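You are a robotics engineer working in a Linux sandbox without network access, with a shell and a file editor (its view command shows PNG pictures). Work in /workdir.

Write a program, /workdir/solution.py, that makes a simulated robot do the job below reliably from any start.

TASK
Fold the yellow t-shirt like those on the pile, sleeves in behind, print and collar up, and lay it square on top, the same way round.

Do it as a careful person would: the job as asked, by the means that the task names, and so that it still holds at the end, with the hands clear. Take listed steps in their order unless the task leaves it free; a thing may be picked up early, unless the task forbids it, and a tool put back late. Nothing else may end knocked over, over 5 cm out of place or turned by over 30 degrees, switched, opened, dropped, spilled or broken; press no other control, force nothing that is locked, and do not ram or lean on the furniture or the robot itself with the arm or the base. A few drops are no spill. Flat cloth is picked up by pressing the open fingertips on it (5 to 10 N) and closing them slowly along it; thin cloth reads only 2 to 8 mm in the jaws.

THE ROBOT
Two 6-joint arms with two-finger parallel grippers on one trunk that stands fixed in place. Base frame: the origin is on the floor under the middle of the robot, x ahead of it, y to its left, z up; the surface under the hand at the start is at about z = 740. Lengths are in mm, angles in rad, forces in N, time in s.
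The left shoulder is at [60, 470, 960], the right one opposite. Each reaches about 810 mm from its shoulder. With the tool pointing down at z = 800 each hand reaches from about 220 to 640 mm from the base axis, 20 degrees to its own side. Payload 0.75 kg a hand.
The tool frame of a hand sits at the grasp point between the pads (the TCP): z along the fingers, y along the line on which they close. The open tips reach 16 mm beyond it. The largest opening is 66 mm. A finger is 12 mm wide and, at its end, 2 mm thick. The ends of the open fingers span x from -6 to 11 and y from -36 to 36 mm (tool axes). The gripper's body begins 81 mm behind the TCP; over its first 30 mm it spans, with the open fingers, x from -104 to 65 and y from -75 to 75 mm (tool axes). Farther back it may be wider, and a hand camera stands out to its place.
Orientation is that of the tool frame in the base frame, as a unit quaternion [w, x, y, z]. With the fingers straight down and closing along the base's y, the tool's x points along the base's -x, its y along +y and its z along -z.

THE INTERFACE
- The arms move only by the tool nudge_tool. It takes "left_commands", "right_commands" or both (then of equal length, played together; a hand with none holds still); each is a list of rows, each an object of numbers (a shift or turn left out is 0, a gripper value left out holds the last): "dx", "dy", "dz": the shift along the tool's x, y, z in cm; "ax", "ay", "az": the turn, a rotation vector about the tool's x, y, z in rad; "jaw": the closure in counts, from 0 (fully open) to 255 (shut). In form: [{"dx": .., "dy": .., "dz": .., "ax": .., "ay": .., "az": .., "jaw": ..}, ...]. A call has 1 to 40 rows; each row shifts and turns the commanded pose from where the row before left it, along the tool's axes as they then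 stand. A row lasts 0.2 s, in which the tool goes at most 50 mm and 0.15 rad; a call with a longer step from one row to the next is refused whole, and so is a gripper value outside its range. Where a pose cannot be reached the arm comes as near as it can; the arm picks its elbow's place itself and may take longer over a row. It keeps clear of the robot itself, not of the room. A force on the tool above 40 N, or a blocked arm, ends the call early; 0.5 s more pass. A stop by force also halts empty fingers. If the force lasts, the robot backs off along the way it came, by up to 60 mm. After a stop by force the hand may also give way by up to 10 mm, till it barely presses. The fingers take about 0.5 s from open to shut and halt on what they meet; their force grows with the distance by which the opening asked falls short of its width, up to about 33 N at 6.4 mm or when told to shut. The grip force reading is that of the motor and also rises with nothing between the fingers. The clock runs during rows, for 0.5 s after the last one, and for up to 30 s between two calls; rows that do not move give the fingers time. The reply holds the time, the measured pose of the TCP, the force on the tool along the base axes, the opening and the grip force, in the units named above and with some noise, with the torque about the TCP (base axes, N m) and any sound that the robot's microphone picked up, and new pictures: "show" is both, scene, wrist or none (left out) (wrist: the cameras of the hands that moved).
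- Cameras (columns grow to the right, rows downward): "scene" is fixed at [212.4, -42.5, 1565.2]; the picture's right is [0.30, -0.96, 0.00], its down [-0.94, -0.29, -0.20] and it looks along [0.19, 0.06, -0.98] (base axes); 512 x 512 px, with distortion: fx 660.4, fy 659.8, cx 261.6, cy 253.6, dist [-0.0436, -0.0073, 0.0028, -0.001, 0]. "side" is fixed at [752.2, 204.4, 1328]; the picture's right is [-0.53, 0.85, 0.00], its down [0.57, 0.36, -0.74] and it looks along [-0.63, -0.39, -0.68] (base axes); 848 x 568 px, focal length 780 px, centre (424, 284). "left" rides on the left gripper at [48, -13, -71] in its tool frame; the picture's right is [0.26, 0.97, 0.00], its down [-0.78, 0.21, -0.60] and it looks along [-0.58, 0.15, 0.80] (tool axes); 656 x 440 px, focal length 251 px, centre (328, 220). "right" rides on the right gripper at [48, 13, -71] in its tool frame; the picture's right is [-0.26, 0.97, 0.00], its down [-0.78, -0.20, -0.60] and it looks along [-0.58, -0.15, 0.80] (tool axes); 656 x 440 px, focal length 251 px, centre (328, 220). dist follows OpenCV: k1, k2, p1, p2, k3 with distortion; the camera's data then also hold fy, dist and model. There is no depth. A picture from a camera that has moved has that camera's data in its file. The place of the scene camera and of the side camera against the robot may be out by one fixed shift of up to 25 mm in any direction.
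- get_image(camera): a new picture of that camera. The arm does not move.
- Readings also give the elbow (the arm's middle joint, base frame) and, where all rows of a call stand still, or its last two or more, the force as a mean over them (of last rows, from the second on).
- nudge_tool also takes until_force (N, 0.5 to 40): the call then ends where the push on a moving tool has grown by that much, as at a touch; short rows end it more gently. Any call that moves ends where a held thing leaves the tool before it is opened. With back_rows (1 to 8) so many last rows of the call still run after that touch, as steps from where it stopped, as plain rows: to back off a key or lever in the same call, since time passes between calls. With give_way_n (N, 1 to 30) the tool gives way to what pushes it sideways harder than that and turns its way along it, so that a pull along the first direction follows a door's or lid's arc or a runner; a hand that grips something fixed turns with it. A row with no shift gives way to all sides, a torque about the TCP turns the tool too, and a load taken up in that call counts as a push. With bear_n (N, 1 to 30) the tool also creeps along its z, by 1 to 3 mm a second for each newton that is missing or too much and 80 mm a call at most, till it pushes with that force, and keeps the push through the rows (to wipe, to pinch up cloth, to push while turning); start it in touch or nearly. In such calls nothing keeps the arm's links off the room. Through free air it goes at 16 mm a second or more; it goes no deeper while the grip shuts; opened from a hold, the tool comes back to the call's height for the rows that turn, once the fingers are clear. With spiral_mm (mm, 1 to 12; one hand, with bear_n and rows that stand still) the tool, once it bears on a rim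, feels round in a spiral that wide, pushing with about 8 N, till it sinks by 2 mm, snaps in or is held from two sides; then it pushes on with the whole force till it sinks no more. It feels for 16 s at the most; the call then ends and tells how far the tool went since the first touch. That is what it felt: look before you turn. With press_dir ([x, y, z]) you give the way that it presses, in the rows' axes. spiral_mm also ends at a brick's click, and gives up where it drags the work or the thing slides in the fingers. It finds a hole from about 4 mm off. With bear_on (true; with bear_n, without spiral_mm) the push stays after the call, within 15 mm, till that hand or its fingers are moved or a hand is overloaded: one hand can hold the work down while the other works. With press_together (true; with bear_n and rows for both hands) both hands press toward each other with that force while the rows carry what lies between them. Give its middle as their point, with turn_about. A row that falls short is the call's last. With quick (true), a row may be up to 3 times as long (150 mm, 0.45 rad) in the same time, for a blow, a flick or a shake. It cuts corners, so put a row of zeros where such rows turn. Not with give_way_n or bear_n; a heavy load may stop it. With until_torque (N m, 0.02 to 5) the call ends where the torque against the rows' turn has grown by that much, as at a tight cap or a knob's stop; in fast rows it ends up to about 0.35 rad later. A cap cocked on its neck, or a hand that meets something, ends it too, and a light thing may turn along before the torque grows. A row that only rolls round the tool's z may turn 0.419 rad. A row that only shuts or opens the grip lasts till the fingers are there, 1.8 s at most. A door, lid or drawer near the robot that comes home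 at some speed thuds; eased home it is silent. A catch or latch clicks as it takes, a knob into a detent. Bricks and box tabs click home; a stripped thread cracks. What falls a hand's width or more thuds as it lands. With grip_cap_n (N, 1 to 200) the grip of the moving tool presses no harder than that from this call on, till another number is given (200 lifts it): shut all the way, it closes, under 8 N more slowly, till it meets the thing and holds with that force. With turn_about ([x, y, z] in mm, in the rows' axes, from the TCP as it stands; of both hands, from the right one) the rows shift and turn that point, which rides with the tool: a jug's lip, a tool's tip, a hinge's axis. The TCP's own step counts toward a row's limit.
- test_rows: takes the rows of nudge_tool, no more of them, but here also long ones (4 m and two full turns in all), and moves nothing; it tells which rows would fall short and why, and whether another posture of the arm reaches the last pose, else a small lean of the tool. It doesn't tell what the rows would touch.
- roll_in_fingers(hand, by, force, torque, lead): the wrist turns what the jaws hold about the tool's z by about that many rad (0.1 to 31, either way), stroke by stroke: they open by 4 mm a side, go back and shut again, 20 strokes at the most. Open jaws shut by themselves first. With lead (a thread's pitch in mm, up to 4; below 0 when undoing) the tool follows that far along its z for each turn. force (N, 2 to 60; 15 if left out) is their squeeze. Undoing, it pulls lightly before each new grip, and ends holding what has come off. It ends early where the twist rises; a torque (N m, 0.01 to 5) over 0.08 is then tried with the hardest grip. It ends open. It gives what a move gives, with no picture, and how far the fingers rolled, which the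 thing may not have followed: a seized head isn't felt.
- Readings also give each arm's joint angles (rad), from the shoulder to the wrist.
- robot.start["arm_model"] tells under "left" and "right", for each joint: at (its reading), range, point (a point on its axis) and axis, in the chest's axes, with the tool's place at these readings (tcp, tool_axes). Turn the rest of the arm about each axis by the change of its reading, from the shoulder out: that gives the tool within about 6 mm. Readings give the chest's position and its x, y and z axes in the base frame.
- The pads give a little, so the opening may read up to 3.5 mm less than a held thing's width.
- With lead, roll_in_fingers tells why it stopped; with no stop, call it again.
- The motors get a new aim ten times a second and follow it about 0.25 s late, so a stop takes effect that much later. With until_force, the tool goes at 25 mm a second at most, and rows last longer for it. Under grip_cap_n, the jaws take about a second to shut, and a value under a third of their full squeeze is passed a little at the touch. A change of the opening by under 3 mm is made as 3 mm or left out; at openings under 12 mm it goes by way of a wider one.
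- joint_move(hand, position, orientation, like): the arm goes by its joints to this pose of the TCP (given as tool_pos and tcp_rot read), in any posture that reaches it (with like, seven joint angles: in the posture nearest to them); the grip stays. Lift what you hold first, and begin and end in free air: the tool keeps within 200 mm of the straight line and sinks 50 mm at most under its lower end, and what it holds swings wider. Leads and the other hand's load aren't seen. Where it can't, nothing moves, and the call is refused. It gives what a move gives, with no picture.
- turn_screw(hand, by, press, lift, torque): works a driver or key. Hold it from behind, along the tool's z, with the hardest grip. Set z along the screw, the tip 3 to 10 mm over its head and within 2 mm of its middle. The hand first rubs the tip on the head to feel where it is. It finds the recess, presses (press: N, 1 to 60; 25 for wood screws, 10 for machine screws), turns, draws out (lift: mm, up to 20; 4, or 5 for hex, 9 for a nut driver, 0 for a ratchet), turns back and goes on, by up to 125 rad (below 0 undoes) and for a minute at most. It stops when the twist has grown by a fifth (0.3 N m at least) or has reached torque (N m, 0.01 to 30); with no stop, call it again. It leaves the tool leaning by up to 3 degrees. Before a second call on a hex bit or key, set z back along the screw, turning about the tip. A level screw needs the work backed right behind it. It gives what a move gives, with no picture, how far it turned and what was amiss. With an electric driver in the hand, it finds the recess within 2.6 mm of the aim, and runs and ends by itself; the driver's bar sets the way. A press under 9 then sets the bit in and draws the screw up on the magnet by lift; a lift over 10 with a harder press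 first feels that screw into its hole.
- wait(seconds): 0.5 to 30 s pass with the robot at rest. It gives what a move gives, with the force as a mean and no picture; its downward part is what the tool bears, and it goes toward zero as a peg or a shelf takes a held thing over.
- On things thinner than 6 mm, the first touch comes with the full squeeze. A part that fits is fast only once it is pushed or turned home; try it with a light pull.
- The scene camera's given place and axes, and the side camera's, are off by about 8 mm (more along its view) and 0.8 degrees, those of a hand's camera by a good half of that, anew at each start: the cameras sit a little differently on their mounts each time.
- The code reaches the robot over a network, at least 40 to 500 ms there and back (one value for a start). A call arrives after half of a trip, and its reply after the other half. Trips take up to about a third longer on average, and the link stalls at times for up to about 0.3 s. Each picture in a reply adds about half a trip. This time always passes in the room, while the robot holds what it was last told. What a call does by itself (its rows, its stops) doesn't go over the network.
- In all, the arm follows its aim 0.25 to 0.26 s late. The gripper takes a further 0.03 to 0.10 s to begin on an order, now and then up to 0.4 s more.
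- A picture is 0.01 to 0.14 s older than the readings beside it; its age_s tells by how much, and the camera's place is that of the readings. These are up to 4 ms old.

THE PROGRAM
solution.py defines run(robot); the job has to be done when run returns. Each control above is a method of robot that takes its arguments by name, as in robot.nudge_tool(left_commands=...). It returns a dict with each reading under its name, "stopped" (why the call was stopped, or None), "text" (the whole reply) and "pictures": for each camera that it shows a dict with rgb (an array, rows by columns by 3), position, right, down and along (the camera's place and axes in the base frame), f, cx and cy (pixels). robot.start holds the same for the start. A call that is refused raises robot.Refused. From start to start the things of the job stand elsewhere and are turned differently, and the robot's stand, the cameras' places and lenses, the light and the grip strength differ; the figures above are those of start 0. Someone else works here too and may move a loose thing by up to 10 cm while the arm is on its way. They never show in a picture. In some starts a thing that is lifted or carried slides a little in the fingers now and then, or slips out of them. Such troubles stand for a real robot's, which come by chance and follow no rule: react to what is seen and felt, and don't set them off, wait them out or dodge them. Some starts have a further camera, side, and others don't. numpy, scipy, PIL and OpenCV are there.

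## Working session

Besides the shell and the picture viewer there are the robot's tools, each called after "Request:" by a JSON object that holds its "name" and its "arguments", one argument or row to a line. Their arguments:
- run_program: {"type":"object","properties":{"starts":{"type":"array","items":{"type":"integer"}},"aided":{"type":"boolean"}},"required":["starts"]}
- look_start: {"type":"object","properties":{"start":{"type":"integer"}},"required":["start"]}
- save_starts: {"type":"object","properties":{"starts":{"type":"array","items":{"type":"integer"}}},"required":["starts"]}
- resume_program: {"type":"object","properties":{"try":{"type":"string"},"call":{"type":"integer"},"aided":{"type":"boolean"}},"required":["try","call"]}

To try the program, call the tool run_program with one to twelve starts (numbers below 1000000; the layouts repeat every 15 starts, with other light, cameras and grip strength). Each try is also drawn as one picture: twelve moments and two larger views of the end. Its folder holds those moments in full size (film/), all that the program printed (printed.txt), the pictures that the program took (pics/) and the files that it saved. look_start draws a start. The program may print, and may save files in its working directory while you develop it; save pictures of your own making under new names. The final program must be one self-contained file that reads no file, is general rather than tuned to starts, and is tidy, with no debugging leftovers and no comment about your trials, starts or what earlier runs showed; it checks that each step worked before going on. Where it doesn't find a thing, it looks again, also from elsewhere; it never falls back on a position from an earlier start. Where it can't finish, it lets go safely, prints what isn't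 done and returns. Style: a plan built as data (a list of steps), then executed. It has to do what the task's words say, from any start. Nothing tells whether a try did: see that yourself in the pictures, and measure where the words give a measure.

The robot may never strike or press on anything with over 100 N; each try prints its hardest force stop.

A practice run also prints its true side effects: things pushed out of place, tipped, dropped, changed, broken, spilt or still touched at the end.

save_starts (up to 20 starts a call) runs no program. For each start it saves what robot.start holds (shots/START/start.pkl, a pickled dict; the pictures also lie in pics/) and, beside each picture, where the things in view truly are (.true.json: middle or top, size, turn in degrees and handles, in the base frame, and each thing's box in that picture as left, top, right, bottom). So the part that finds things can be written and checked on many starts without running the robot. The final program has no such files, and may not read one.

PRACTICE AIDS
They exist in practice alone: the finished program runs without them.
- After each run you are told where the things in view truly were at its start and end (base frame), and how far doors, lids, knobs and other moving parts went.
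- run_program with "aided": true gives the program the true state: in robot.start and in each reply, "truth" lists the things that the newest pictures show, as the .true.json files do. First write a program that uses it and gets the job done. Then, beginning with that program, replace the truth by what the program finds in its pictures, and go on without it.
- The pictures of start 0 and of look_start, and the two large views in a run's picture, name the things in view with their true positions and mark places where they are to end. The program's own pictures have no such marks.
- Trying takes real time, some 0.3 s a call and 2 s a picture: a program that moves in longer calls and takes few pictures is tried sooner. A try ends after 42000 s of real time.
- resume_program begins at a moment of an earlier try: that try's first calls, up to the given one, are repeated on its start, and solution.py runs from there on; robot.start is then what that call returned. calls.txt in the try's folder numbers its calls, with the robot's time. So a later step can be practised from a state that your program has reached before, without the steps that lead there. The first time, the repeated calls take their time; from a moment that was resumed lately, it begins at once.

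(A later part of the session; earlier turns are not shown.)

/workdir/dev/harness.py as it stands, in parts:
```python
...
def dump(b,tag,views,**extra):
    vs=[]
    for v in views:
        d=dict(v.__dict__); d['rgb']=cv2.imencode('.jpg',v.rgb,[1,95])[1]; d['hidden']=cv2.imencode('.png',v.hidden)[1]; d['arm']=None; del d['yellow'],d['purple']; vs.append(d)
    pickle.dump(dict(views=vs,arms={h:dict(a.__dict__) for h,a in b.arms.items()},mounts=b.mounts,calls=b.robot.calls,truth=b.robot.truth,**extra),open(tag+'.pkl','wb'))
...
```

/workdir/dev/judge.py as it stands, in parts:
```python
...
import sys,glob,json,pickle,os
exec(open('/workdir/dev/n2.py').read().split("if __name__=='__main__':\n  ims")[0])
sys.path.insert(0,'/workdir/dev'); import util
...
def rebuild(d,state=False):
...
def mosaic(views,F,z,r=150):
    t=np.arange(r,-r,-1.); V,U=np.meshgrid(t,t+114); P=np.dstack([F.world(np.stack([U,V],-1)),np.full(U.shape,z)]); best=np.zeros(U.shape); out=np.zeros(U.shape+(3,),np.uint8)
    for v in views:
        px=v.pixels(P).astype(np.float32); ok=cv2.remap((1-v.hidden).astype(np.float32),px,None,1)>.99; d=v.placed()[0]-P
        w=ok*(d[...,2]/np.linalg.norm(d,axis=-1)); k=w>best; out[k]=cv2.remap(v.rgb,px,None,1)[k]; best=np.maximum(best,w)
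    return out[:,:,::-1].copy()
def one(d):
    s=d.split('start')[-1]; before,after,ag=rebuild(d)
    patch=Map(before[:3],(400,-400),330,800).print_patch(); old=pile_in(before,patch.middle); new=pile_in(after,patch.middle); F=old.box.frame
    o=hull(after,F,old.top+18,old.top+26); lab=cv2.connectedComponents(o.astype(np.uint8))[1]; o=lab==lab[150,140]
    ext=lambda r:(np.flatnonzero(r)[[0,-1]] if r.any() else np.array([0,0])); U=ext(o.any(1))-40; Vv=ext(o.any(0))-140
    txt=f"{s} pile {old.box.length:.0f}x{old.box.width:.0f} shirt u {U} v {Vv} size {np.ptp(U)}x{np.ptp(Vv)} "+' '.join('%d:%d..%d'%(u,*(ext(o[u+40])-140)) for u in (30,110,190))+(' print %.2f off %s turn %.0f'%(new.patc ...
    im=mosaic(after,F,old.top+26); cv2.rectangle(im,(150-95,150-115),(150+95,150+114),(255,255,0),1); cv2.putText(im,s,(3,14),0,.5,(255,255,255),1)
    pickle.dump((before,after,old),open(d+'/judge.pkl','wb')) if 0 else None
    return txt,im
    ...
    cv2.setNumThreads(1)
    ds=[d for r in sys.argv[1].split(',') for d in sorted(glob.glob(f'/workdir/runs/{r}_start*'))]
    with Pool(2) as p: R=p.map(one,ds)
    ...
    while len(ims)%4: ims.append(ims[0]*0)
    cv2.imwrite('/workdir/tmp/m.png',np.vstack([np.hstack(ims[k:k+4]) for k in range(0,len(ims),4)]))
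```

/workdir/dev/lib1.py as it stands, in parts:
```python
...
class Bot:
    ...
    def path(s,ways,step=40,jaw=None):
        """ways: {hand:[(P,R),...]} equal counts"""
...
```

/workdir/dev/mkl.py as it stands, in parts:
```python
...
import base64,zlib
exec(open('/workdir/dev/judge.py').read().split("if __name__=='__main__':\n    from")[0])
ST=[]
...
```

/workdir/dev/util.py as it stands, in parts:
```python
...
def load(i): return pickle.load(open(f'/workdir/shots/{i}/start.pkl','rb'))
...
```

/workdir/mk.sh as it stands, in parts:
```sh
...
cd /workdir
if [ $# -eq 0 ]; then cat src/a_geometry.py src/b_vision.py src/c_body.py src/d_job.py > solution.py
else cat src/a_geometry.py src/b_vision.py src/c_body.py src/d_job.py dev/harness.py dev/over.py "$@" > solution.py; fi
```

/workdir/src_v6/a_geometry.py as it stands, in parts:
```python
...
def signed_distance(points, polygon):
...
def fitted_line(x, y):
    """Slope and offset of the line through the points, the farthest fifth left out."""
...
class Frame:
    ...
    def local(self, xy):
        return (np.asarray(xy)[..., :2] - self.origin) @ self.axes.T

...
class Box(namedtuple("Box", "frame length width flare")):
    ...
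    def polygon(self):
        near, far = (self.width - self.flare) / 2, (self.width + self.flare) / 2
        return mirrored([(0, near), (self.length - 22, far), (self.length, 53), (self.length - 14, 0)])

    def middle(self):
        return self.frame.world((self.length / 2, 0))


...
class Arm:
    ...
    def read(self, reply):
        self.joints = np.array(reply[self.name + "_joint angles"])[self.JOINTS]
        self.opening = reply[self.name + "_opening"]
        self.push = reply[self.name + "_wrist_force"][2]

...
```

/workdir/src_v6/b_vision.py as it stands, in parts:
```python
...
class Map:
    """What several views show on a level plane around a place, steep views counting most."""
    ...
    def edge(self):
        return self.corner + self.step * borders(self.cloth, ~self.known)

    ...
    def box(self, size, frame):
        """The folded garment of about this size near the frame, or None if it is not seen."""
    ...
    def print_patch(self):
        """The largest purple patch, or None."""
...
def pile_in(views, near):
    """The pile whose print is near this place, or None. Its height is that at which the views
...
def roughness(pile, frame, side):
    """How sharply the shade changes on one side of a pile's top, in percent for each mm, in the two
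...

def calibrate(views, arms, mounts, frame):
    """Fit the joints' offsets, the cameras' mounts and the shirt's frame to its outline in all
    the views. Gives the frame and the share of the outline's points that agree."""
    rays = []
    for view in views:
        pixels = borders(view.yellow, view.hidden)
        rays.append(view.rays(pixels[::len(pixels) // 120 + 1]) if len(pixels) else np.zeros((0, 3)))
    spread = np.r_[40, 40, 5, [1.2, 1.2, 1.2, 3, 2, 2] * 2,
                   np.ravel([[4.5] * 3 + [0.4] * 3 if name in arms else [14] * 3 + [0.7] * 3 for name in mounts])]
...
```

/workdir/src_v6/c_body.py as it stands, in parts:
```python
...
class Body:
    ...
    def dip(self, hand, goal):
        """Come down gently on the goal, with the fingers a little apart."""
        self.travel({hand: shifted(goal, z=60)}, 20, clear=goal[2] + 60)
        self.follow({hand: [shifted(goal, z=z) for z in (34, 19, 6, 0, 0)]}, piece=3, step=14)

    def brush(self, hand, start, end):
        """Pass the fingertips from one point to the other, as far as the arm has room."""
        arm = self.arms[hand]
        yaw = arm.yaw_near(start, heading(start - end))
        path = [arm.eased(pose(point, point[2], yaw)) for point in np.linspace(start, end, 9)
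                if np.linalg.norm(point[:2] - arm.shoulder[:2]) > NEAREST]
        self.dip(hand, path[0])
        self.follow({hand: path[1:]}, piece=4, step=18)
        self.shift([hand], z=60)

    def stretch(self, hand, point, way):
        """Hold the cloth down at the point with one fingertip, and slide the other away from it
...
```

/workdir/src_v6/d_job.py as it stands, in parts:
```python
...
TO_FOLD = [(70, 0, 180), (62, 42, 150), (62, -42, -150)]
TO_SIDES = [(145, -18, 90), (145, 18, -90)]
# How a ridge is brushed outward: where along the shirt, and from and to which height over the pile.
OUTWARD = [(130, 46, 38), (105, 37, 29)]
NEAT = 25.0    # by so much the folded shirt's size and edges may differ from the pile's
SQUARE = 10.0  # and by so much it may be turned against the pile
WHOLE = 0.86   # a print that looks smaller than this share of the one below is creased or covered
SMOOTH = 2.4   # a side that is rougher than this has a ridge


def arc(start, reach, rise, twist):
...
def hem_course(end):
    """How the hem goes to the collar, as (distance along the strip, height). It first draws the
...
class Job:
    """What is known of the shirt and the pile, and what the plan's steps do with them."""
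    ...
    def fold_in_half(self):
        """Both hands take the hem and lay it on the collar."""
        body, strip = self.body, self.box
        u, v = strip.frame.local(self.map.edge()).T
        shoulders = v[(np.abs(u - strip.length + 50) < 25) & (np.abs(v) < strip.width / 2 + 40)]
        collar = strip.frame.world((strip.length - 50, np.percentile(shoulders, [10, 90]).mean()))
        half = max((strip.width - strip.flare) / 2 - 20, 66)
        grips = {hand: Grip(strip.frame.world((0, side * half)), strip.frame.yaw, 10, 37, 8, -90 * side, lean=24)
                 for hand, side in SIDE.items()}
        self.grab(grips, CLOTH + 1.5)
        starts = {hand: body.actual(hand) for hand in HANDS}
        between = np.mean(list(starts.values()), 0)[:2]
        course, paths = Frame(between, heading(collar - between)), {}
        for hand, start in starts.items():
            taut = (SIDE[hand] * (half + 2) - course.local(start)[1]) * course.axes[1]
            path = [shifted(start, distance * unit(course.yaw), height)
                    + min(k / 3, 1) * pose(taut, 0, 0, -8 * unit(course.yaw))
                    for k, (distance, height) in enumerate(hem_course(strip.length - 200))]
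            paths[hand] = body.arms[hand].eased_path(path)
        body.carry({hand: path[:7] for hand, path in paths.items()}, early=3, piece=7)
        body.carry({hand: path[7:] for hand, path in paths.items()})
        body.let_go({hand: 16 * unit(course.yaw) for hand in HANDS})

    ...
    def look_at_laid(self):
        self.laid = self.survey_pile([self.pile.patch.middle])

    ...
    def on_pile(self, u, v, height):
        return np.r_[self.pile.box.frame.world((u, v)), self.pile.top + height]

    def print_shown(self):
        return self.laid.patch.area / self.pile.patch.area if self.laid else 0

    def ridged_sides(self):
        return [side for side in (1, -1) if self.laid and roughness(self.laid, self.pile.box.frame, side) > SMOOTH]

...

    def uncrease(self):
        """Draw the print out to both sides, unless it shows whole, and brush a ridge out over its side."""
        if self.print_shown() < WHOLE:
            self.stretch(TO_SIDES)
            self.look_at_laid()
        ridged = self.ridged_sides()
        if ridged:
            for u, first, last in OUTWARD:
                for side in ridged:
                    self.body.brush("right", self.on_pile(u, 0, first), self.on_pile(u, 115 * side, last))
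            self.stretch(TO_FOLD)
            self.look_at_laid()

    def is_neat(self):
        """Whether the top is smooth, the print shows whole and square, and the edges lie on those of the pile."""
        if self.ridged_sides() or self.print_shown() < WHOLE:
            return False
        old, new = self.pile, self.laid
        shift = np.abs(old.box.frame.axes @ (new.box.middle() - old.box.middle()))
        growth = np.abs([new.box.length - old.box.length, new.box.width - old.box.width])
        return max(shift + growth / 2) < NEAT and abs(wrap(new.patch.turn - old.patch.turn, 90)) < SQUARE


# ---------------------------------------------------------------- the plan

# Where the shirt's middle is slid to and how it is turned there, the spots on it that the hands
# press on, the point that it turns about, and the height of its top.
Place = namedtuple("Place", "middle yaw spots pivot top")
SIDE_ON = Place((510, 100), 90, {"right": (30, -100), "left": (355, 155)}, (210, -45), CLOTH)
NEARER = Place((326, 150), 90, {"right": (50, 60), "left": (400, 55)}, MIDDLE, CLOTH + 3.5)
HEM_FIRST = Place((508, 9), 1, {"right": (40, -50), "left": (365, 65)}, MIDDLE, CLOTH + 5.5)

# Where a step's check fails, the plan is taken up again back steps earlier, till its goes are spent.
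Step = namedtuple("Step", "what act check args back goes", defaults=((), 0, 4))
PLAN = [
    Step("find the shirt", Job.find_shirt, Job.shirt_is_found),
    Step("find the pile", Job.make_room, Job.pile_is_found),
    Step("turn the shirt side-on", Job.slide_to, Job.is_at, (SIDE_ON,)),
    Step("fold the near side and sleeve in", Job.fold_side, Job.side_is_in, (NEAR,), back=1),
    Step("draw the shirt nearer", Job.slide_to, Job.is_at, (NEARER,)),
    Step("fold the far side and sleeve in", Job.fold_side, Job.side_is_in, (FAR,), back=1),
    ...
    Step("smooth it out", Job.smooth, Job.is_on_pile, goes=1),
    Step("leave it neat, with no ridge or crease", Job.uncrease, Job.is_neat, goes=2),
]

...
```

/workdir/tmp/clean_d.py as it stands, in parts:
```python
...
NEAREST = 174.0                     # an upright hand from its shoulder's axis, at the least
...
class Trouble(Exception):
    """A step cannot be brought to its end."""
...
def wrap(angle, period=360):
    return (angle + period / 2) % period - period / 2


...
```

```bash
cd /workdir; mkdir -p tmp/cache; cat > dev/stick.py <<'EOF'
import sys
exec(open('/workdir/dev/judge.py').read().split("def one(d):")[0])
def get(d):
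    f='/workdir/tmp/cache/'+d.split('/')[-1]+'.pkl'
    if os.path.exists(f): return pickle.load(open(f,'rb'))
    before,after,ag=rebuild(d)
    patch=Map(before[:3],(400,-400),330,800).print_patch(); old=pile_in(before,patch.middle); new=pile_in(after,patch.middle)
    pickle.dump((old,new),open(f,'wb')); return old,new
def one(d):
    try:
        old,new=get(d); F=old.box.frame; after=new.views
        out=[]; ims=[]
        for z,share in [(old.top,0.85),(old.top+10,0.85),(new.top-8,0.85)]:
            m=Map(after,old.box.middle(),200,z,share=share)
            lab=cv2.connectedComponents(m.cloth.astype(np.uint8))[1]; m.cloth=lab==1+np.bincount(lab.ravel())[1:].argmax()
            e=m.edge()
            dn=signed_distance(new.box.frame.local(e),new.box.polygon()); do=signed_distance(F.local(e),old.box.polygon())
            k=np.minimum(dn,do).argmax()
            out.append('n%3.0f o%3.0f b%3.0f@%4.0f,%4.0f'%(dn.max(),do.max(),np.minimum(dn,do).max(),*F.local(e[k])))
        return d.split('/')[-1]+' '+' | '.join(out)+' shown %.2f L%.1f R%.1f'%(new.patch.area/old.patch.area,roughness(new,F,1),roughness(new,F,-1))
    except Exception as ex: return d+' '+repr(ex)
if __name__=='__main__':
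    from multiprocessing import Pool
    cv2.setNumThreads(1)
    ds=[d for r in sys.argv[1].split(',') for d in sorted(glob.glob(f'/workdir/runs/{r}_start*'))]
    with Pool(2) as p:
        for t in p.imap(one,ds): print(t,flush=True)
EOF
df -h /workdir | tail -1; time OMP_NUM_THREADS=1 timeout 560 python3 dev/stick.py 057,058,053,048,045
```

```text
/dev/vda        252G  4.3G   77G   6% /
057_start556 n 16 o 19 b  5@ 147,-107 | n 12 o 18 b  4@ 140,-105 | n  7 o 19 b  3@ 138,-104 shown 0.97 L0.9 R0.8
057_start557 n 13 o 26 b 13@ 218,-100 | n 12 o 23 b 11@ 225, -20 | n  7 o 17 b  6@ 229,  56 shown 0.98 L0.6 R0.7
057_start558 n 21 o 22 b 14@ 231, -35 | n 15 o 22 b  8@ 226, -38 | n  9 o 19 b  9@ -17, -38 shown 1.02 L1.0 R0.7
057_start559 n 20 o 28 b 20@ 232, -88 | n 16 o 25 b 16@ 228, -88 | n 12 o 21 b 12@ 224, -86 shown 0.96 L0.8 R1.0
057_start560 n 13 o 29 b 11@  12,-110 | n  9 o 26 b  8@  12,-107 | n  4 o 24 b  4@  14,-103 shown 0.97 L0.4 R0.9
057_start562 n 11 o 13 b 11@  49,  99 | n 14 o 16 b 14@  46, 102 | n  9 o 11 b  9@  50,  97 shown 1.00 L1.7 R1.7
057_start563 n 11 o 11 b 10@ 231, -46 | n 11 o 10 b 10@ 231, -49 | n 13 o 12 b 11@ -11, -37 shown 0.97 L1.1 R1.1
057_start564 n 16 o 20 b 14@ 221, -86 | n 12 o 21 b  9@ 214, -90 | n 10 o 21 b  6@ 209, -90 shown 0.98 L0.5 R1.1
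057_start566 n 18 o 17 b 14@ 233, -43 | n 14 o 15 b  9@ 229, -46 | n 17 o 13 b 13@ -13, -58 shown 0.98 L0.2 R1.0
057_start567 n 14 o 31 b 14@ 220, -91 | n 11 o 27 b 11@ 216, -90 | n  9 o 25 b  9@ 214, -90 shown 1.03 L0.5 R0.9
057_start568 n 18 o 23 b 18@ 227, -84 | n 14 o 20 b 14@ 222, -85 | n 11 o 16 b 11@ 217, -86 shown 1.00 L1.2 R0.5
057_start569 n 14 o 20 b 10@ -10, -32 | n 16 o 17 b 12@ -12, -30 | n 18 o 14 b 14@ -14, -31 shown 1.00 L0.4 R0.3
058_start570 n 13 o 25 b 13@ 212,-104 | n 12 o 21 b 12@ 234,  29 | n 11 o 15 b  9@  -9, -28 shown 0.99 L0.4 R0.7
058_start571 n 16 o 18 b 14@ 232, -30 | n 13 o 20 b 10@ 228, -31 | n  9 o 23 b  8@  -8, -50 shown 0.98 L1.0 R1.5
058_start572 n 17 o 16 b 13@ 224,  80 | n 17 o 17 b 13@ 224,  80 | n 14 o 18 b 10@ 221,  78 shown 0.99 L2.2 R1.6
058_start573 n 16 o 21 b  6@  95, -96 | n 12 o 22 b  4@ 160, 102 | n  8 o 20 b  6@ -13, -47 shown 1.01 L1.7 R0.8
058_start575 n 27 o 37 b 27@  25,-118 | n 24 o 34 b 24@  25,-115 | n 13 o 26 b 13@  30,-104 shown 0.76 L4.5 R1.2
058_start576 n 21 o 19 b  8@ 211, -94 | n 15 o 21 b  5@ 145,-101 | n  8 o 23 b  4@ 137, -99 shown 0.93 L0.9 R1.4
058_start577 n 15 o 22 b 10@ 232, -56 | n 11 o 20 b  7@ 228, -58 | n  5 o 17 b  5@ 211, -90 shown 1.01 L1.2 R0.5
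058_start578 n 15 o 19 b  9@  37,  97 | n 14 o 18 b  8@  34,  96 | n  9 o 15 b  8@  30,  96 shown 1.01 L0.6 R0.5
058_start579 n 16 o 20 b 16@ 234, -22 | n 13 o 17 b 13@ 230, -20 | n  7 o 19 b  7@ 168,-106 shown 0.96 L0.6 R0.4
058_start580 n 15 o 23 b 14@ 237, -49 | n 12 o 19 b 10@ 233, -52 | n  9 o 16 b  7@  -8, -48 shown 0.95 L1.2 R0.5
/workdir/runs/053_start492 IndexError('list index out of range')
/workdir/runs/053_start530 IndexError('list index out of range')
/workdir/runs/053_start535 IndexError('list index out of range')
/workdir/runs/053_start537 IndexError('list index out of range')
/workdir/runs/053_start540 IndexError('list index out of range')
/workdir/runs/053_start541 IndexError('list index out of range')
/workdir/runs/053_start544 IndexError('list index out of range')
/workdir/runs/053_start547 IndexError('list index out of range')
/workdir/runs/053_start548 IndexError('list index out of range')
/workdir/runs/053_start549 IndexError('list index out of range')
/workdir/runs/053_start551 IndexError('list index out of range')
/workdir/runs/053_start553 IndexError('list index out of range')
/workdir/runs/048_start540 IndexError('list index out of range')
/workdir/runs/048_start541 IndexError('list index out of range')
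/workdir/runs/048_start542 IndexError('list index out of range')
/workdir/runs/048_start544 IndexError('list index out of range')
/workdir/runs/048_start545 IndexError('list index out of range')
/workdir/runs/048_start547 IndexError('list index out of range')
/workdir/runs/048_start548 IndexError('list index out of range')
/workdir/runs/048_start549 IndexError('list index out of range')
/workdir/runs/048_start550 IndexError('list index out of range')
/workdir/runs/048_start551 IndexError('list index out of range')
/workdir/runs/048_start552 IndexError('list index out of range')
/workdir/runs/048_start553 IndexError('list index out of range')
/workdir/runs/045_start525 IndexError('list index out of range')
/workdir/runs/045_start526 IndexError('list index out of range')
/workdir/runs/045_start527 IndexError('list index out of range')
/workdir/runs/045_start528 IndexError('list index out of range')
/workdir/runs/045_start529 IndexError('list index out of range')
/workdir/runs/045_start530 IndexError('list index out of range')
/workdir/runs/045_start531 IndexError('list index out of range')
/workdir/runs/045_start533 IndexError('list index out of range')
/workdir/runs/045_start534 IndexError('list index out of range')
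/workdir/runs/045_start535 IndexError('list index out of range')
/workdir/runs/045_start537 IndexError('list index out of range')
/workdir/runs/045_start539 IndexError('list index out of range')
real	1m35.385s
user	2m16.248s
sys	0m1.339s
```

```bash
cd /workdir; cat > tmp/t7.py <<'EOF'
exec(open('/workdir/dev/stick.py').read().split("def one(d):")[0].replace('.split("def one(d):")[0])','.split("def one"+"(d):")[0])')) if 0 else None
import sys
exec(open('/workdir/dev/judge.py').read().split("def one(d):")[0])
old,new=pickle.load(open('/workdir/tmp/cache/058_start579.pkl','rb')); F=old.box.frame
print(old.top,new.top,old.box.length,old.box.width,new.box.length,new.box.width)
ims=[mosaic([v],F,old.top+5,170) for v in new.views]+[mosaic(new.views,F,old.top+5,170)]
for im in ims: cv2.rectangle(im,(170-95,170-115),(170+95,170+114),(255,255,0),1)
cv2.imwrite('/workdir/tmp/m.png',np.vstack([np.hstack(ims[:4]),np.hstack(ims[4:])]))
EOF
python3 tmp/t7.py; ls runs/058_start579 runs/058_start579/film; ls runs/053_start541
```

```text
795 822 221.82560774334388 178.86914310852478 220.0508199240136 201.00719766143106
runs/058_start579:
calls.txt
film
film.png
pics
printed.txt
solution.py

runs/058_start579/film:
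00_0s.png
01_30s.png
02_58s.png
03_92s.png
04_124s.png
05_175s.png
06_206s.png
07_249s.png
08_330s.png
09_427s.png
10_478s.png
11_548s.png
calls.txt
end.pkl
film.png
half.pkl
log.txt
mid.pkl
printed.txt
s01_turned.jpg
s02_foldA.jpg
s03_slid.jpg
s04_foldB.jpg
s05_back.jpg
s06_half.jpg
s07_end.jpg
s08_mid.jpg
s09_low.jpg
solution.py
```

View /workdir/tmp/m.png

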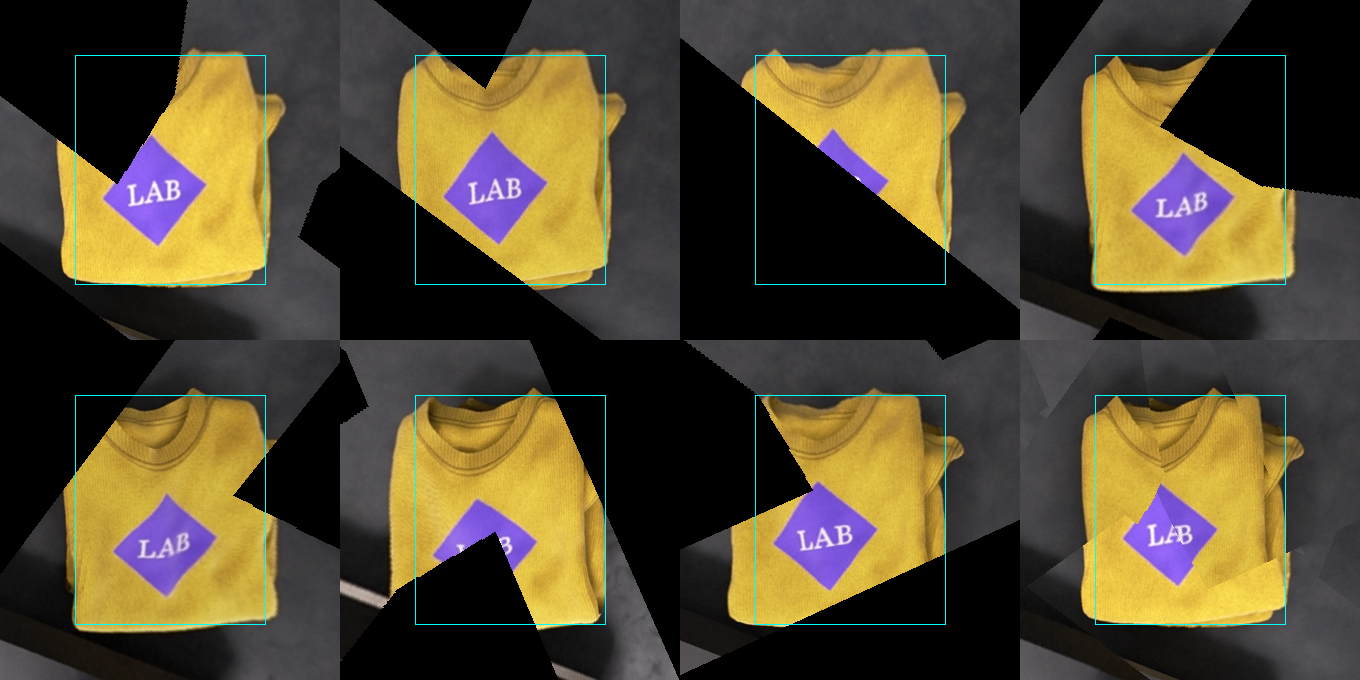

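```bash
cd /workdir; cat > tmp/t8.py <<'EOF'
import sys
exec(open('/workdir/dev/judge.py').read().split("def one(d):")[0])
for f in sorted(glob.glob('/workdir/tmp/cache/*.pkl')):
    old,new=pickle.load(open(f,'rb')); F=old.box.frame; out=[]
    for z,share in [(old.top,0.5),(old.top,0.85),(old.top+8,0.5)]:
        m=Map(new.views,old.box.middle(),200,z,share=share)
        u,v=F.local(m.edge()).T; t=''
        for side in (1,-1):
            k=(u>15)&(u<200)&(side*v>60)&(side*v<160)
            line=fitted_line(u[k],side*v[k]); d=side*v[k]-np.polyval(line,u[k]); j=d.argmax()
            t+=' %4.0f/%3.0f@%3.0f'%(d[j],side*v[k][j],u[k][j])
        out.append(t)
    print(f.split('/')[-1][:-4],' |'.join(out))
EOF
OMP_NUM_THREADS=1 python3 tmp/t8.py; grep -n "def fitted_line" -A10 src/a_geometry.py; grep -n "NEAREST" src/a_geometry.py
```

```text
057_start556     3/103@ 17    2/107@115 |    4/100@ 89    1/106@117 |    5/102@123    2/106@112
057_start557     2/102@ 56    5/113@139 |    3/ 91@188    4/110@113 |    1/103@ 38    4/111@141
057_start558     1/106@ 35    2/ 96@191 |    2/104@ 33    1/ 95@ 86 |    2/106@114    2/ 96@191
057_start559     1/102@126    4/113@ 75 |    2/ 96@ 27    3/109@ 77 |    2/104@ 37    3/109@ 79
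057_start560     6/101@166    6/120@136 |    3/ 90@190    2/109@ 16 |   11/103@162    5/117@140
057_start562     7/101@123    1/ 89@ 83 |   11/ 99@ 49    1/ 89@ 80 |    9/102@131    2/ 91@126
057_start563     1/ 98@119   17/113@ 46 |    5/ 97@163    1/ 92@ 37 |    1/100@143    9/109@ 41
057_start564     1/100@ 17   14/120@ 28 |    1/ 98@ 62    1/104@ 62 |    1/100@125    9/116@ 27
057_start566     1/103@ 87    3/100@132 |    1/101@ 96    3/ 98@129 |    1/103@ 31    2/101@ 40
057_start567     1/102@ 31    5/110@196 |    2/ 97@101    9/114@ 20 |    1/104@ 33    4/110@192
057_start568     1/102@ 28    2/ 98@174 |    1/ 97@132    7/107@ 18 |    1/103@129    2/106@ 23
057_start569     1/102@137    1/104@ 83 |    1/101@ 88    5/ 96@193 |    1/104@130    2/102@ 85
058_start570     1/101@112    3/109@200 |    1/ 91@186   11/109@ 25 |    1/103@117    2/108@ 86
058_start571     4/113@162    4/ 93@ 32 |    2/106@130    4/ 92@ 32 |    2/107@ 19    4/ 91@ 29
058_start572     7/110@ 35    6/107@109 |    2/100@ 99    5/105@101 |    4/106@ 47    6/105@115
058_start573     5/105@157    5/ 95@194 |    3/100@174    4/ 94@188 |    1/106@ 95    6/ 95@190
058_start575    10/100@129    2/130@131 |   11/100@129    4/122@ 49 |    9/ 98@123    5/131@131
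058_start576     6/101@141   12/112@133 |    4/100@ 93    3/102@152 |    9/103@135    9/109@135
058_start577     4/105@ 35    2/113@106 |    1/101@126    2/112@113 |    3/106@175    2/110@101
058_start578     1/100@ 94    3/108@139 |    3/ 97@ 37    4/108@136 |    1/102@ 95    4/109@130
058_start579     6/113@141   21/114@175 |    1/107@138   19/113@176 |    3/112@137   20/113@174
058_start580     1/102@121    4/109@121 |    2/100@ 93    5/ 99@197 |    1/104@119    3/106@119
90:def fitted_line(x, y):
91-    """Slope and offset of the line through the points, the farthest fifth left out."""
92-    line = np.polyfit(x, y, 1)
93-    for _ in range(3):
94-        gaps = np.abs(np.polyval(line, x) - y)
95-        kept = gaps <= np.percentile(gaps, 80)
96-        line = np.polyfit(x[kept], y[kept], 1)
97-    return line
98-
99-
100-class Frame:
24:NEAREST = 174.0                     # an upright hand from its shoulder's axis, at the least
```

```bash
cd /workdir; python3 - <<'EOF'
import re
p='src/b_vision.py'; s=open(p).read()
s=s.replace('''def calibrate(views, arms, mounts, frame):''','''def bulge(pile, below, side):
    """Where one side of a pile stands out most from its line, at the height of the pile below and
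    in its frame: the place along the side, that of the line, and how far it stands out."""
    u, v = below.box.frame.local(Map(pile.views, below.box.middle(), 200, below.top, share=0.85).edge()).T
    part = (u > 15) & (u < 200) & (np.abs(side * v - 110) < 50)
    if part.sum() < 30:
        return 0.0, 0.0, 0.0
    u, v = u[part], v[part]
    line = np.polyval(fitted_line(u, v), u)
    k = (side * (v - line)).argmax()
    return u[k], line[k], side * (v[k] - line[k])


def calibrate(views, arms, mounts, frame):''')
open(p,'w').write(s)

p='src/c_body.py'; s=open(p).read()
s=s.replace('''                if np.linalg.norm(point[:2] - arm.shoulder[:2]) > NEAREST]
        self.dip(hand, path[0])
''','''                if np.linalg.norm(point[:2] - arm.shoulder[:2]) > NEAREST]
        if len(path) < 2:
            raise Trouble("the hand has no room to brush there")
        self.dip(hand, path[0])
''')
open(p,'w').write(s)

p='src/d_job.py'; s=open(p).read()
def rep(a,b):
    global s
    assert s.count(a)==1,a
    s=s.replace(a,b)
rep('''TO_SIDES = [(145, -18, 90), (145, 18, -90)]
''','''TO_SIDES = [(145, -18, 90), (145, 18, -90)]
TO_SHOULDERS = [(168, -12, 80), (168, 12, -80)]
''')
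rep('''SMOOTH = 2.4   # a side that is rougher than this has a ridge
''','''SMOOTH = 2.4   # a side that is rougher than this has a ridge
FLUSH = 15.0   # and one that stands out by more than this has a corner sticking out
''')
rep('hem_course(strip.length - 200)','hem_course(strip.length - 197)')
a=s.index('    def uncrease(self):'); b=s.index('# ---------------------------------------------------------------- the plan')
s=s[:a]+'''    def uncrease(self):
        """Draw the top out to both sides till the print shows whole. A ridge that leaves the print
        clear lies along one side, and is brushed out over it."""
        for places in (TO_SIDES, TO_SHOULDERS):
            if self.print_shown() < WHOLE:
                self.stretch(places)
                self.look_at_laid()
        ridged = self.ridged_sides()
        if ridged and self.print_shown() > WHOLE - 0.02:
            for u, first, last in OUTWARD:
                for side in ridged:
                    self.body.brush("right", self.on_pile(u, 0, first), self.on_pile(u, 115 * side, last))
            self.stretch(TO_FOLD)
            self.look_at_laid()

    def is_smooth(self):
        return self.print_shown() >= WHOLE and not self.ridged_sides()

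    def corners_out(self):
        """For each corner that sticks out: the points between which it is pushed back to its side."""
        bulges = {side: bulge(self.laid, self.pile, side) for side in (1, -1) if self.laid}
        return [(self.on_pile(u, v + side * (out + 30), -6), self.on_pile(u, v + side * 2, -6))
                for side, (u, v, out) in bulges.items() if out > FLUSH]

    def tuck_in(self):
        for start, end in self.corners_out():
            self.body.brush("right", start, end)
            self.look_at_laid()

    def is_neat(self):
        """Whether the top is smooth and square, and its edges lie on those of the pile."""
        if not self.is_smooth() or self.corners_out():
            return False
        old, new = self.pile, self.laid
        shift = np.abs(old.box.frame.axes @ (new.box.middle() - old.box.middle()))
        growth = np.abs([new.box.length - old.box.length, new.box.width - old.box.width])
        return max(shift + growth / 2) < NEAT and abs(wrap(new.patch.turn - old.patch.turn, 90)) < SQUARE


'''+s[b:]
rep('''    Step("leave it neat, with no ridge or crease", Job.uncrease, Job.is_neat, goes=2),
''','''    Step("take out any ridge or crease", Job.uncrease, Job.is_smooth, goes=2),
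    Step("leave it square, with nothing sticking out", Job.tuck_in, Job.is_neat, goes=2),
''')
open(p,'w').write(s)
EOF
./mk.sh; python3 -m py_compile solution.py && echo ok; diff tmp/clean_d.py solution.py; sed -n 1,60p dev/fake.py; cat shots/0/pics/*scene.true.json 2>/dev/null | head -60
```

```text
ok
483a484,496
> def bulge(pile, below, side):
>     """Where one side of a pile stands out most from its line, at the height of the pile below and
>     in its frame: the place along the side, that of the line, and how far it stands out."""
>     u, v = below.box.frame.local(Map(pile.views, below.box.middle(), 200, below.top, share=0.85).edge()).T
>     part = (u > 15) & (u < 200) & (np.abs(side * v - 110) < 50)
>     if part.sum() < 30:
>         return 0.0, 0.0, 0.0
>     u, v = u[part], v[part]
>     line = np.polyval(fitted_line(u, v), u)
>     k = (side * (v - line)).argmax()
>     return u[k], line[k], side * (v[k] - line[k])
> 
> 
777a791,792
>         if len(path) < 2:
>             raise Trouble("the hand has no room to brush there")
817a833
> TO_SHOULDERS = [(168, -12, 80), (168, 12, -80)]
823a840
> FLUSH = 15.0   # and one that stands out by more than this has a corner sticking out
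1102c1119
<                     for k, (distance, height) in enumerate(hem_course(strip.length - 200))]
---
>                     for k, (distance, height) in enumerate(hem_course(strip.length - 197))]
1192,1195c1209,1214
<         """Draw the print out to both sides, unless it shows whole, and brush a ridge out over its side."""
<         if self.print_shown() < WHOLE:
<             self.stretch(TO_SIDES)
<             self.look_at_laid()
---
>         """Draw the top out to both sides till the print shows whole. A ridge that leaves the print
>         clear lies along one side, and is brushed out over it."""
>         for places in (TO_SIDES, TO_SHOULDERS):
>             if self.print_shown() < WHOLE:
>                 self.stretch(places)
>                 self.look_at_laid()
1197c1216
<         if ridged:
---
>         if ridged and self.print_shown() > WHOLE - 0.02:
1203a1223,1236
>     def is_smooth(self):
>         return self.print_shown() >= WHOLE and not self.ridged_sides()
> 
>     def corners_out(self):
>         """For each corner that sticks out: the points between which it is pushed back to its side."""
>         bulges = {side: bulge(self.laid, self.pile, side) for side in (1, -1) if self.laid}
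>         return [(self.on_pile(u, v + side * (out + 30), -6), self.on_pile(u, v + side * 2, -6))
>                 for side, (u, v, out) in bulges.items() if out > FLUSH]
> 
>     def tuck_in(self):
>         for start, end in self.corners_out():
>             self.body.brush("right", start, end)
>             self.look_at_laid()
> 
1205,1206c1238,1239
<         """Whether the top is smooth, the print shows whole and square, and the edges lie on those of the pile."""
<         if self.ridged_sides() or self.print_shown() < WHOLE:
---
>         """Whether the top is smooth and square, and its edges lie on those of the pile."""
>         if not self.is_smooth() or self.corners_out():
1237c1270,1271
<     Step("leave it neat, with no ridge or crease", Job.uncrease, Job.is_neat, goes=2),
---
>     Step("take out any ridge or crease", Job.uncrease, Job.is_smooth, goes=2),
>     Step("leave it square, with nothing sticking out", Job.tuck_in, Job.is_neat, goes=2),
"""Kinematic dry run: a fake robot that follows its commands and draws a flat shirt."""
import sys,os,pickle,numpy as np,cv2,copy
sys.path.insert(0,'/workdir/dev'); from util import load,truth
from scipy.spatial.transform import Rotation as Rot
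os.makedirs('/workdir/tmp/fake',exist_ok=True); os.chdir('/workdir/tmp/fake')
S={}; exec(compile(open('/workdir/solution.py').read(),'solution.py','exec'),S); S['PRESSED']=0
class Refused(Exception): pass
class Fake:
    Refused=Refused
    def __init__(s,i):
        s.start=load(i); s.start['truth']=s.T=truth(i); s.arms={h:S['Arm'](h,s.start) for h in('left','right')}; s.t=0; s.op={'left':66,'right':66}; s.warn=set(); s.shape=S['SHIRT']; s.stage=0; s.grab=0; s.ptop=800
        t=s.T[0]; c=np.array(t['own_corners'])[:,:2]; s.F=S['Frame']((c[0]+c[1])/2,S['heading'](c[1]-c[0])-90)
        T2=__import__('json').load(open(f'/workdir/shots/{i}/pics/000_right.true.json'))['things']; p=max([t for t in s.T+T2 if t['name'].startswith('folded')],key=lambda t:t['centre'][2]); s.P=S['Frame'](p['centre'],p['yaw']+90)
        s.cam={}
        for h,a in s.arms.items():
            p,R=a.forward(a.joints)[:2]; c=s.start['pictures'][h]; s.cam[h]=(R.T@(c['position']-p),R.T@np.array([c['right'],c['down'],c['along']]).T)
    def reply(s):
        r=dict(stopped=None,time_s=s.t,text='',pictures={},truth=s.T)
        for h,a in s.arms.items(): r.update({h+'_joint angles':np.insert(a.joints,2,0),h+'_opening':max(s.op[h],3),h+'_wrist_force':[0,0,9],h+'_grip_force':0})
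        return r
    def wait(s,seconds): return s.reply()
    def nudge_tool(s,left_commands=None,right_commands=None,**kw):
        C={h:c for h,c in(('left',left_commands),('right',right_commands)) if c}; n=len(next(iter(C.values()))); assert all(len(c)==n for c in C.values()) and n<=40
        before={h:a.actual() for h,a in s.arms.items()}
        for k in range(n):
            for h,c in C.items():
                r=c[k]; a=s.arms[h]; p,R=a.forward(a.joints)[:2]; d=np.array([r['dx'],r['dy'],r['dz']])*10; w=np.array([r['ax'],r['ay'],r['az']])
                if np.linalg.norm(d)>50 or np.linalg.norm(w)>.15: raise Refused(f'long row {d} {w}')
                p=p+R@d; R=R@Rot.from_rotvec(w).as_matrix(); f=R[:,2]; tilt=np.degrees(np.arccos(np.clip(-f[2],-1,1)))*S['unit'](S['heading'](f)); yaw=S['heading'](S['turn']([-tilt[1],tilt[0],0])@-R[:,0]); tip=p+16*f
                P=S['pose'](tip,tip[2],yaw,tilt); a.joints=a.joints_for(P,a.joints); rng=np.array(s.start['arm_model'][h]['range'])[a.JOINTS]
                if a.shortfall(P)>6: s.warn.add((h,'short',int(a.shortfall(P)),tuple(P.round(-1))))
                if ((a.joints<rng[:,0]+.05)|(a.joints>rng[:,1]-.05)).any(): s.warn.add((h,'joint',tuple(a.joints.round(1)),tuple(P.round(-1))))
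                if abs(a.joints[4])<.25 and P[2]>820: s.warn.add((h,'singular',round(a.joints[4],2),tuple(P.round(-1))))
                if 'jaw' in r:
                    s.op[h]=66*(1-r['jaw']/255)
                    if s.op[h]<1: s.grab=1
                    elif s.grab and h=='right':
                        s.grab=0; s.stage+=1; s.shape=[S['ONE_SIDE_IN'],S['STRIP'].polygon(),S['PACKET'].polygon(),S['PACKET'].polygon()*.001][s.stage-1]
                        if s.stage==3: s.F=S['Frame'](s.F.world((88,0)),s.F.yaw)
                        if s.stage==4: s.ptop=825
            bl,br=[a.balls()[6:] for a in s.arms.values()]; g=min(np.linalg.norm(p-q)-r1-r2 for p,r1 in bl for q,r2 in br)
            if g<-72: s.warn.add(('near',int(g),tuple(s.arms['left'].actual()[:3].round(-1)),tuple(s.arms['right'].actual()[:3].round(-1))))
        if kw.get('bear_n') and len(C)==2 and not s.grab:
            A=np.array([before[h][:2] for h in C]); B=np.array([s.arms[h].actual()[:2] for h in C]); dy=S['wrap'](S['heading'](B[1]-B[0])-S['heading'](A[1]-A[0])); s.F=S['Frame'].placing(s.F.local(A.mean(0)),B.mean(0),s.F.yaw+dy)
        s.t+=n*.2+.5; return s.reply()
    def get_image(s,camera):
        c=dict(s.start['pictures'][camera])
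        if camera in s.arms:
            a=s.arms[camera]; p,R=a.forward(a.joints)[:2]; c['position']=p+R@s.cam[camera][0]; c['right'],c['down'],c['along']=(R@s.cam[camera][1]).T
        c['rgb']=np.full(c['rgb'].shape,60,np.uint8); v=S['View'](camera,c,{},np.zeros(6)); H,W=c['rgb'].shape[:2]; ray=v.rays(np.stack(np.meshgrid(np.arange(0,W,2.),np.arange(0,H,2.)),-1).reshape(-1,2)); im=np.full((len(ray),3),60,np.uint8)
        im[S['signed_distance'](s.F.local(v.ground(ray,742.5)),s.shape)*SG>0]=(200,160,55); uv=s.P.local(v.ground(ray,s.ptop)); im[(abs(uv)<(114,94)).all(1)]=(200,160,55); im[abs(uv-(-25,0)).sum(1)<50]=(130,80,210)
        c['rgb']=cv2.resize(im.reshape(H//2,W//2,3),(W,H)); r=s.reply(); r['pictures']={camera:c}; return r
SG=np.sign(S['signed_distance'](np.array([[200,0.]]),S['SHIRT']))[0]
for i in map(int,sys.argv[1:]):
    S.get('JOB',[]).clear(); r=Fake(i); S['run'](r); print(i,'time',round(r.t),'warnings',len(r.warn))
    for w in sorted(r.warn,key=str)[:int(os.environ.get('NW',8))]: print('   ',str(w).replace('np.float64',''))
{"time_s": 0.0, "things": [{"name": "yellow t-shirt", "centre": [450.0, 47.0, 742.0], "corners": [[217.0, -118.0, 742.0], [563.0, -207.0, 743.0], [567.0, 298.0, 743.0], [220.0, 215.0, 742.0]], "top_z": 749.0, "own_corners": [[217.0, -118.0, 742.0], [220.0, 215.0, 742.0], [567.0, 298.0, 743.0], [563.0, -207.0, 743.0]], "lies_open": 1.0, "neck": [653.0, 45.0, 742.0], "box": [66, 14, 472, 391]}, {"name": "folded yellow t-shirt", "centre": [393.0, -441.0, 792.0], "size": [189.0, 229.0, 21.0], "yaw": -79.0, "tilt": 0, "foot_top_z": [782.0, 802.0]}, {"name": "folded yellow t-shirt", "centre": [405.0, -435.0, 771.0], "size": [189.0, 229.0, 21.0], "yaw": -78.0, "tilt": 0, "foot_top_z": [758.0, 783.0]}, {"name": "folded yellow t-shirt", "centre":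 [398.0, -431.0, 750.0], "size": [189.0, 229.0, 21.0], "yaw": -81.0, "tilt": 0, "foot_top_z": [738.0, 762.0]}]}
```

```bash
cd /workdir; cat src/a_geometry.py; for d in shots/*; do python3 - "$d" <<'EOF'
import sys,glob,json
names=set()
for f in glob.glob(sys.argv[1]+'/pics/*.true.json')+glob.glob(sys.argv[1]+'/*.true.json'):
    j=json.load(open(f)); 
    for t in (j if isinstance(j,list) else j.get('things',[])): names.add(t.get('name'))
print(sys.argv[1],sorted(map(str,names)))
EOF
done | head -20
```

```text
"""Fold the t-shirt that lies print down on the table and lay it on the pile.

Lengths are in mm and angles in degrees, in the robot's base frame. A hand's pose is the
array [x, y, z, yaw, tx, ty]: the point between the fingertips, the turn about the vertical
(the jaws close across it), and the way and angle by which the fingers point off the vertical.
"""
from collections import Counter, namedtuple

import cv2
import numpy as np
from scipy.optimize import least_squares
from scipy.spatial.transform import Rotation

HANDS = ("left", "right")
SIDE = {"left": 1, "right": -1}
UP = np.array([0.0, 0.0, 1.0])

TABLE = 740.0
CLOTH = TABLE + 2.5                 # top of the flat shirt
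BEAM_FACE, BEAM_TOP = 175.0, 833.0  # the beam that carries the arms
TIP = 16.0                          # the fingertips beyond the TCP
WRIST = 216.0                       # the wrist's centre behind the fingertips
REACH = 575.0                       # the wrist's centre from the shoulder, at the most
NEAREST = 174.0                     # an upright hand from its shoulder's axis, at the least
OPEN = 66.0
HULL = np.array([(x, y, z) for x in (-104, 65) for y in (-75, 75) for z in (-97, -130)]
                + [(x, y, -55) for x in (-20, 20) for y in (-70, 70)], float)


class Trouble(Exception):
    """A step cannot be brought to its end."""


# ---------------------------------------------------------------- geometry

def unit(angle):
    return np.array([np.cos(np.radians(angle)), np.sin(np.radians(angle))])


def heading(vector):
    return np.degrees(np.arctan2(vector[1], vector[0]))


def wrap(angle, period=360):
    return (angle + period / 2) % period - period / 2


def turn(vector):
    """Rotation matrix of a rotation vector in degrees."""
    return Rotation.from_rotvec(np.radians(vector)).as_matrix()


def pose(xy, z, yaw, tilt=(0, 0)):
    return np.array([xy[0], xy[1], z, yaw, tilt[0], tilt[1]], float)


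def shifted(hand_pose, xy=(0, 0), z=0, tilt=(0, 0)):
    return hand_pose + pose(xy, z, 0, tilt)


def axes_of(hand_pose):
    _, _, _, yaw, tx, ty = hand_pose
    return turn([ty, -tx, 0]) @ turn([0, 0, yaw]) @ np.diag([-1.0, 1.0, -1.0])


def mirrored(half):
    """A whole outline from its left half, which ends on the middle line."""
    return np.array(half + [(u, -v) for u, v in half[-2::-1]], float)


def middle_of(polygon):
    return np.array([polygon[:, 0].max() / 2, 0])


def signed_distance(points, polygon):
    edges = np.roll(polygon, -1, 0) - polygon
    offsets = points[:, None] - polygon
    along = np.clip((offsets * edges).sum(-1) / (edges ** 2).sum(-1), 0, 1)
    gaps = ((offsets - along[..., None] * edges) ** 2).sum(-1)
    k, i = gaps.argmin(1), np.arange(len(points))
    side = edges[k, 0] * offsets[i, k, 1] - edges[k, 1] * offsets[i, k, 0]
    return np.sqrt(gaps[i, k]) * np.where(side < 0, -1, 1)


def softened(errors, scale):
    """Residuals that stop growing beyond scale, so that stray points count little."""
    return errors / np.sqrt(scale ** 2 + errors ** 2)


def fitted_line(x, y):
    """Slope and offset of the line through the points, the farthest fifth left out."""
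    line = np.polyfit(x, y, 1)
    for _ in range(3):
        gaps = np.abs(np.polyval(line, x) - y)
        kept = gaps <= np.percentile(gaps, 80)
        line = np.polyfit(x[kept], y[kept], 1)
    return line


class Frame:
    """Place and turn of a garment: u runs toward its collar, v to the left of that."""

    def __init__(self, origin, yaw):
        self.origin, self.yaw = np.array(origin[:2], float), float(yaw)
        self.axes = np.array([unit(yaw), unit(yaw + 90)])

    @staticmethod
    def placing(uv, xy, yaw):
        return Frame(np.asarray(xy) - Frame((0, 0), yaw).world(uv), yaw)

    def world(self, uv):
        return self.origin + np.asarray(uv, float) @ self.axes

    def local(self, xy):
        return (np.asarray(xy)[..., :2] - self.origin) @ self.axes.T

    def moved(self, pivot, change):
        return Frame.placing(pivot, self.world(pivot) + change[:2], self.yaw + change[2])


class Box(namedtuple("Box", "frame length width flare")):
    """A folded garment, from the middle of the end opposite its collar. It is wider by flare at
    the collar than at that end."""

    def polygon(self):
        near, far = (self.width - self.flare) / 2, (self.width + self.flare) / 2
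        return mirrored([(0, near), (self.length - 22, far), (self.length, 53), (self.length - 14, 0)])

    def middle(self):
        return self.frame.world((self.length / 2, 0))


# The flat t-shirt, from the middle of its hem.
HEM_CORNER, ARMPIT, CUFF_LOW, CUFF_HIGH = np.array([(0, 166.5), (264.5, 167), (249, 204), (342.5, 263.5)])
SHIRT = mirrored([HEM_CORNER, ARMPIT, CUFF_LOW, CUFF_HIGH, (378.5, 207.5), (406, 157.5),
                  (443.5, 67.5), (455.5, 53.5), (443, 28), (440, 0)])
MIDDLE = middle_of(SHIRT)
STRIP = Box(None, 448, 185, 0)   # about its size with the sides folded in
PACKET = Box(None, 222, 184, 0)  # and when it is all folded


# ---------------------------------------------------------------- arms

class Arm:
    """One arm's kinematics, with the offsets by which its joints differ from their readings."""

    JOINTS = [0, 1, 3, 4, 5, 6]

    def __init__(self, name, start):
        model, chest = start["arm_model"][name], np.array(start["chest position"])
        self.name = name
        self.points = np.array(model["point"])[self.JOINTS] + chest
        self.axes = np.array(model["axis"])[self.JOINTS]
        self.axes /= np.linalg.norm(self.axes, axis=1)[:, None]
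        self.zero = np.array(model["at"])[self.JOINTS]
        self.tcp = np.array(model["tcp"]) + chest
        self.tool = Rotation.from_matrix(np.array(model["tool_axes"]).T).as_matrix()
        self.shoulder = self.points[1]
        self.offsets = np.zeros(6)
        self.read(start)
        self.command = self.joints

    def read(self, reply):
        self.joints = np.array(reply[self.name + "_joint angles"])[self.JOINTS]
        self.opening = reply[self.name + "_opening"]
        self.push = reply[self.name + "_wrist_force"][2]

    def forward(self, joints):
        """The TCP, the tool's axes, and a point on each joint's axis with that axis."""
        rotation, shift, points, axes = np.eye(3), np.zeros(3), [], []
        steps = Rotation.from_rotvec(self.axes * (joints - self.zero)[:, None]).as_matrix()
        for point, axis, step in zip(self.points, self.axes, steps):
            points.append(rotation @ point + shift)
            axes.append(rotation @ axis)
            rotation = rotation @ step
            shift = points[-1] - rotation @ point
        return rotation @ self.tcp + shift, rotation @ self.tool, np.array(points), np.array(axes)

    def joints_for(self, hand_pose, near):
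        """The joint readings, close to near, at which the hand truly has this pose."""
        wanted = axes_of(hand_pose)
        target, joints = hand_pose[:3] - TIP * wanted[:, 2], near + self.offsets
        for _ in range(20):
            tcp, tool, points, axes = self.forward(joints)
            error = np.r_[target - tcp, 300 * Rotation.from_matrix(wanted @ tool.T).as_rotvec()]
            if np.abs(error).max() < 0.02:
                break
            jacobian = np.c_[np.cross(axes, tcp - points), 300 * axes].T
            joints = joints + np.linalg.solve(jacobian.T @ jacobian + 100 * np.eye(6), jacobian.T @ error)
        return joints - self.offsets

    def pose_at(self, joints):
        tcp, tool = self.forward(joints + self.offsets)[:2]
        tip, fingers = tcp + TIP * tool[:, 2], tool[:, 2]
        tilt = np.degrees(np.arccos(np.clip(-fingers[2], -1, 1))) * unit(heading(fingers))
        yaw = heading(turn([-tilt[1], tilt[0], 0]) @ -tool[:, 0])
        return pose(tip, tip[2], self.yaw_near(tip, yaw, 360), tilt)

    def actual(self):
        return self.pose_at(self.joints)

    def aim(self):
        return self.pose_at(self.command)

    def sink_aim(self, z):
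        """Note that the aim has crept along the fingers to this height."""
        aim = self.aim()
        fingers = axes_of(aim)[:, 2]
        aim[:3] += fingers * (z - aim[2]) / fingers[2]
        self.command = self.joints_for(aim, self.command)

    def outward(self, xy):
        return heading(xy[:2] - self.shoulder[:2])

    def yaw_near(self, xy, yaw, period=180):
        """The equivalent yaw that rolls the wrist least."""
        return self.outward(xy) + wrap(yaw - self.outward(xy), period)

    def shortfall(self, hand_pose):
        """By how much the pose is out of reach or too near the beam."""
        tool = axes_of(hand_pose)
        hull = hand_pose[:3] + HULL @ tool.T
        beam = np.minimum(BEAM_FACE + 18 - hull[:, 0], BEAM_TOP + 18 - hull[:, 2]).max()
        return max(np.linalg.norm(hand_pose[:3] - WRIST * tool[:, 2] - self.shoulder) - REACH, beam, 0)

    def eased(self, hand_pose, ways=None):
        """The pose, tilted as little as need be along one of the ways to be within reach and clear."""
        if not self.shortfall(hand_pose):
            return hand_pose
        options = [(angle, shifted(hand_pose, tilt=angle * unit(way)))
                   for angle in range(0, 47, 2) for way in ways or (self.outward(hand_pose), 180)]
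        return min(options, key=lambda option: 0.6 * option[0] + self.shortfall(option[1]))[1]

    def eased_path(self, path, ways=None):
        """The same for a path, with the added tilt spread over its rows."""
        added = [self.eased(hand_pose, ways) - hand_pose for hand_pose in path]
        around = [slice(max(k - 2, 0), k + 3) for k in range(len(path))]
        widened = [max(added[rows], key=np.linalg.norm) for rows in around]
        return [hand_pose + np.mean(widened[rows], 0) for hand_pose, rows in zip(path, around)]

    def balls(self):
        """Spheres (centre, radius) that cover the arm as it stands."""
        tcp, tool, points, _ = self.forward(self.joints + self.offsets)
        chain = [points[1], points[2], points[4], tcp - 110 * tool[:, 2]]
        links = [(a + (b - a) * t, 65) for a, b in zip(chain, chain[1:]) for t in np.linspace(0, 1, 6)]
        return links + [(tcp + tool @ (-20, 0, -105), 120), (tcp + tool @ (0, 0, -30), 65)]


shots/0 ['folded yellow t-shirt', 'yellow t-shirt']
shots/1 ['folded yellow t-shirt', 'yellow t-shirt']
shots/10 ['folded yellow t-shirt', 'yellow t-shirt']
shots/11 ['folded yellow t-shirt', 'yellow t-shirt']
shots/12 ['folded yellow t-shirt', 'yellow t-shirt']
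shots/13 ['folded yellow t-shirt', 'yellow t-shirt']
shots/14 ['folded yellow t-shirt', 'yellow t-shirt']
shots/2 ['folded yellow t-shirt', 'yellow t-shirt']
shots/3 ['folded yellow t-shirt', 'yellow t-shirt']
shots/4 ['folded yellow t-shirt', 'yellow t-shirt']
shots/5 ['folded yellow t-shirt', 'yellow t-shirt']
shots/6 ['folded yellow t-shirt', 'yellow t-shirt']
shots/7 ['folded yellow t-shirt', 'yellow t-shirt']
shots/8 ['folded yellow t-shirt', 'yellow t-shirt']
shots/9 ['folded yellow t-shirt', 'yellow t-shirt']
```

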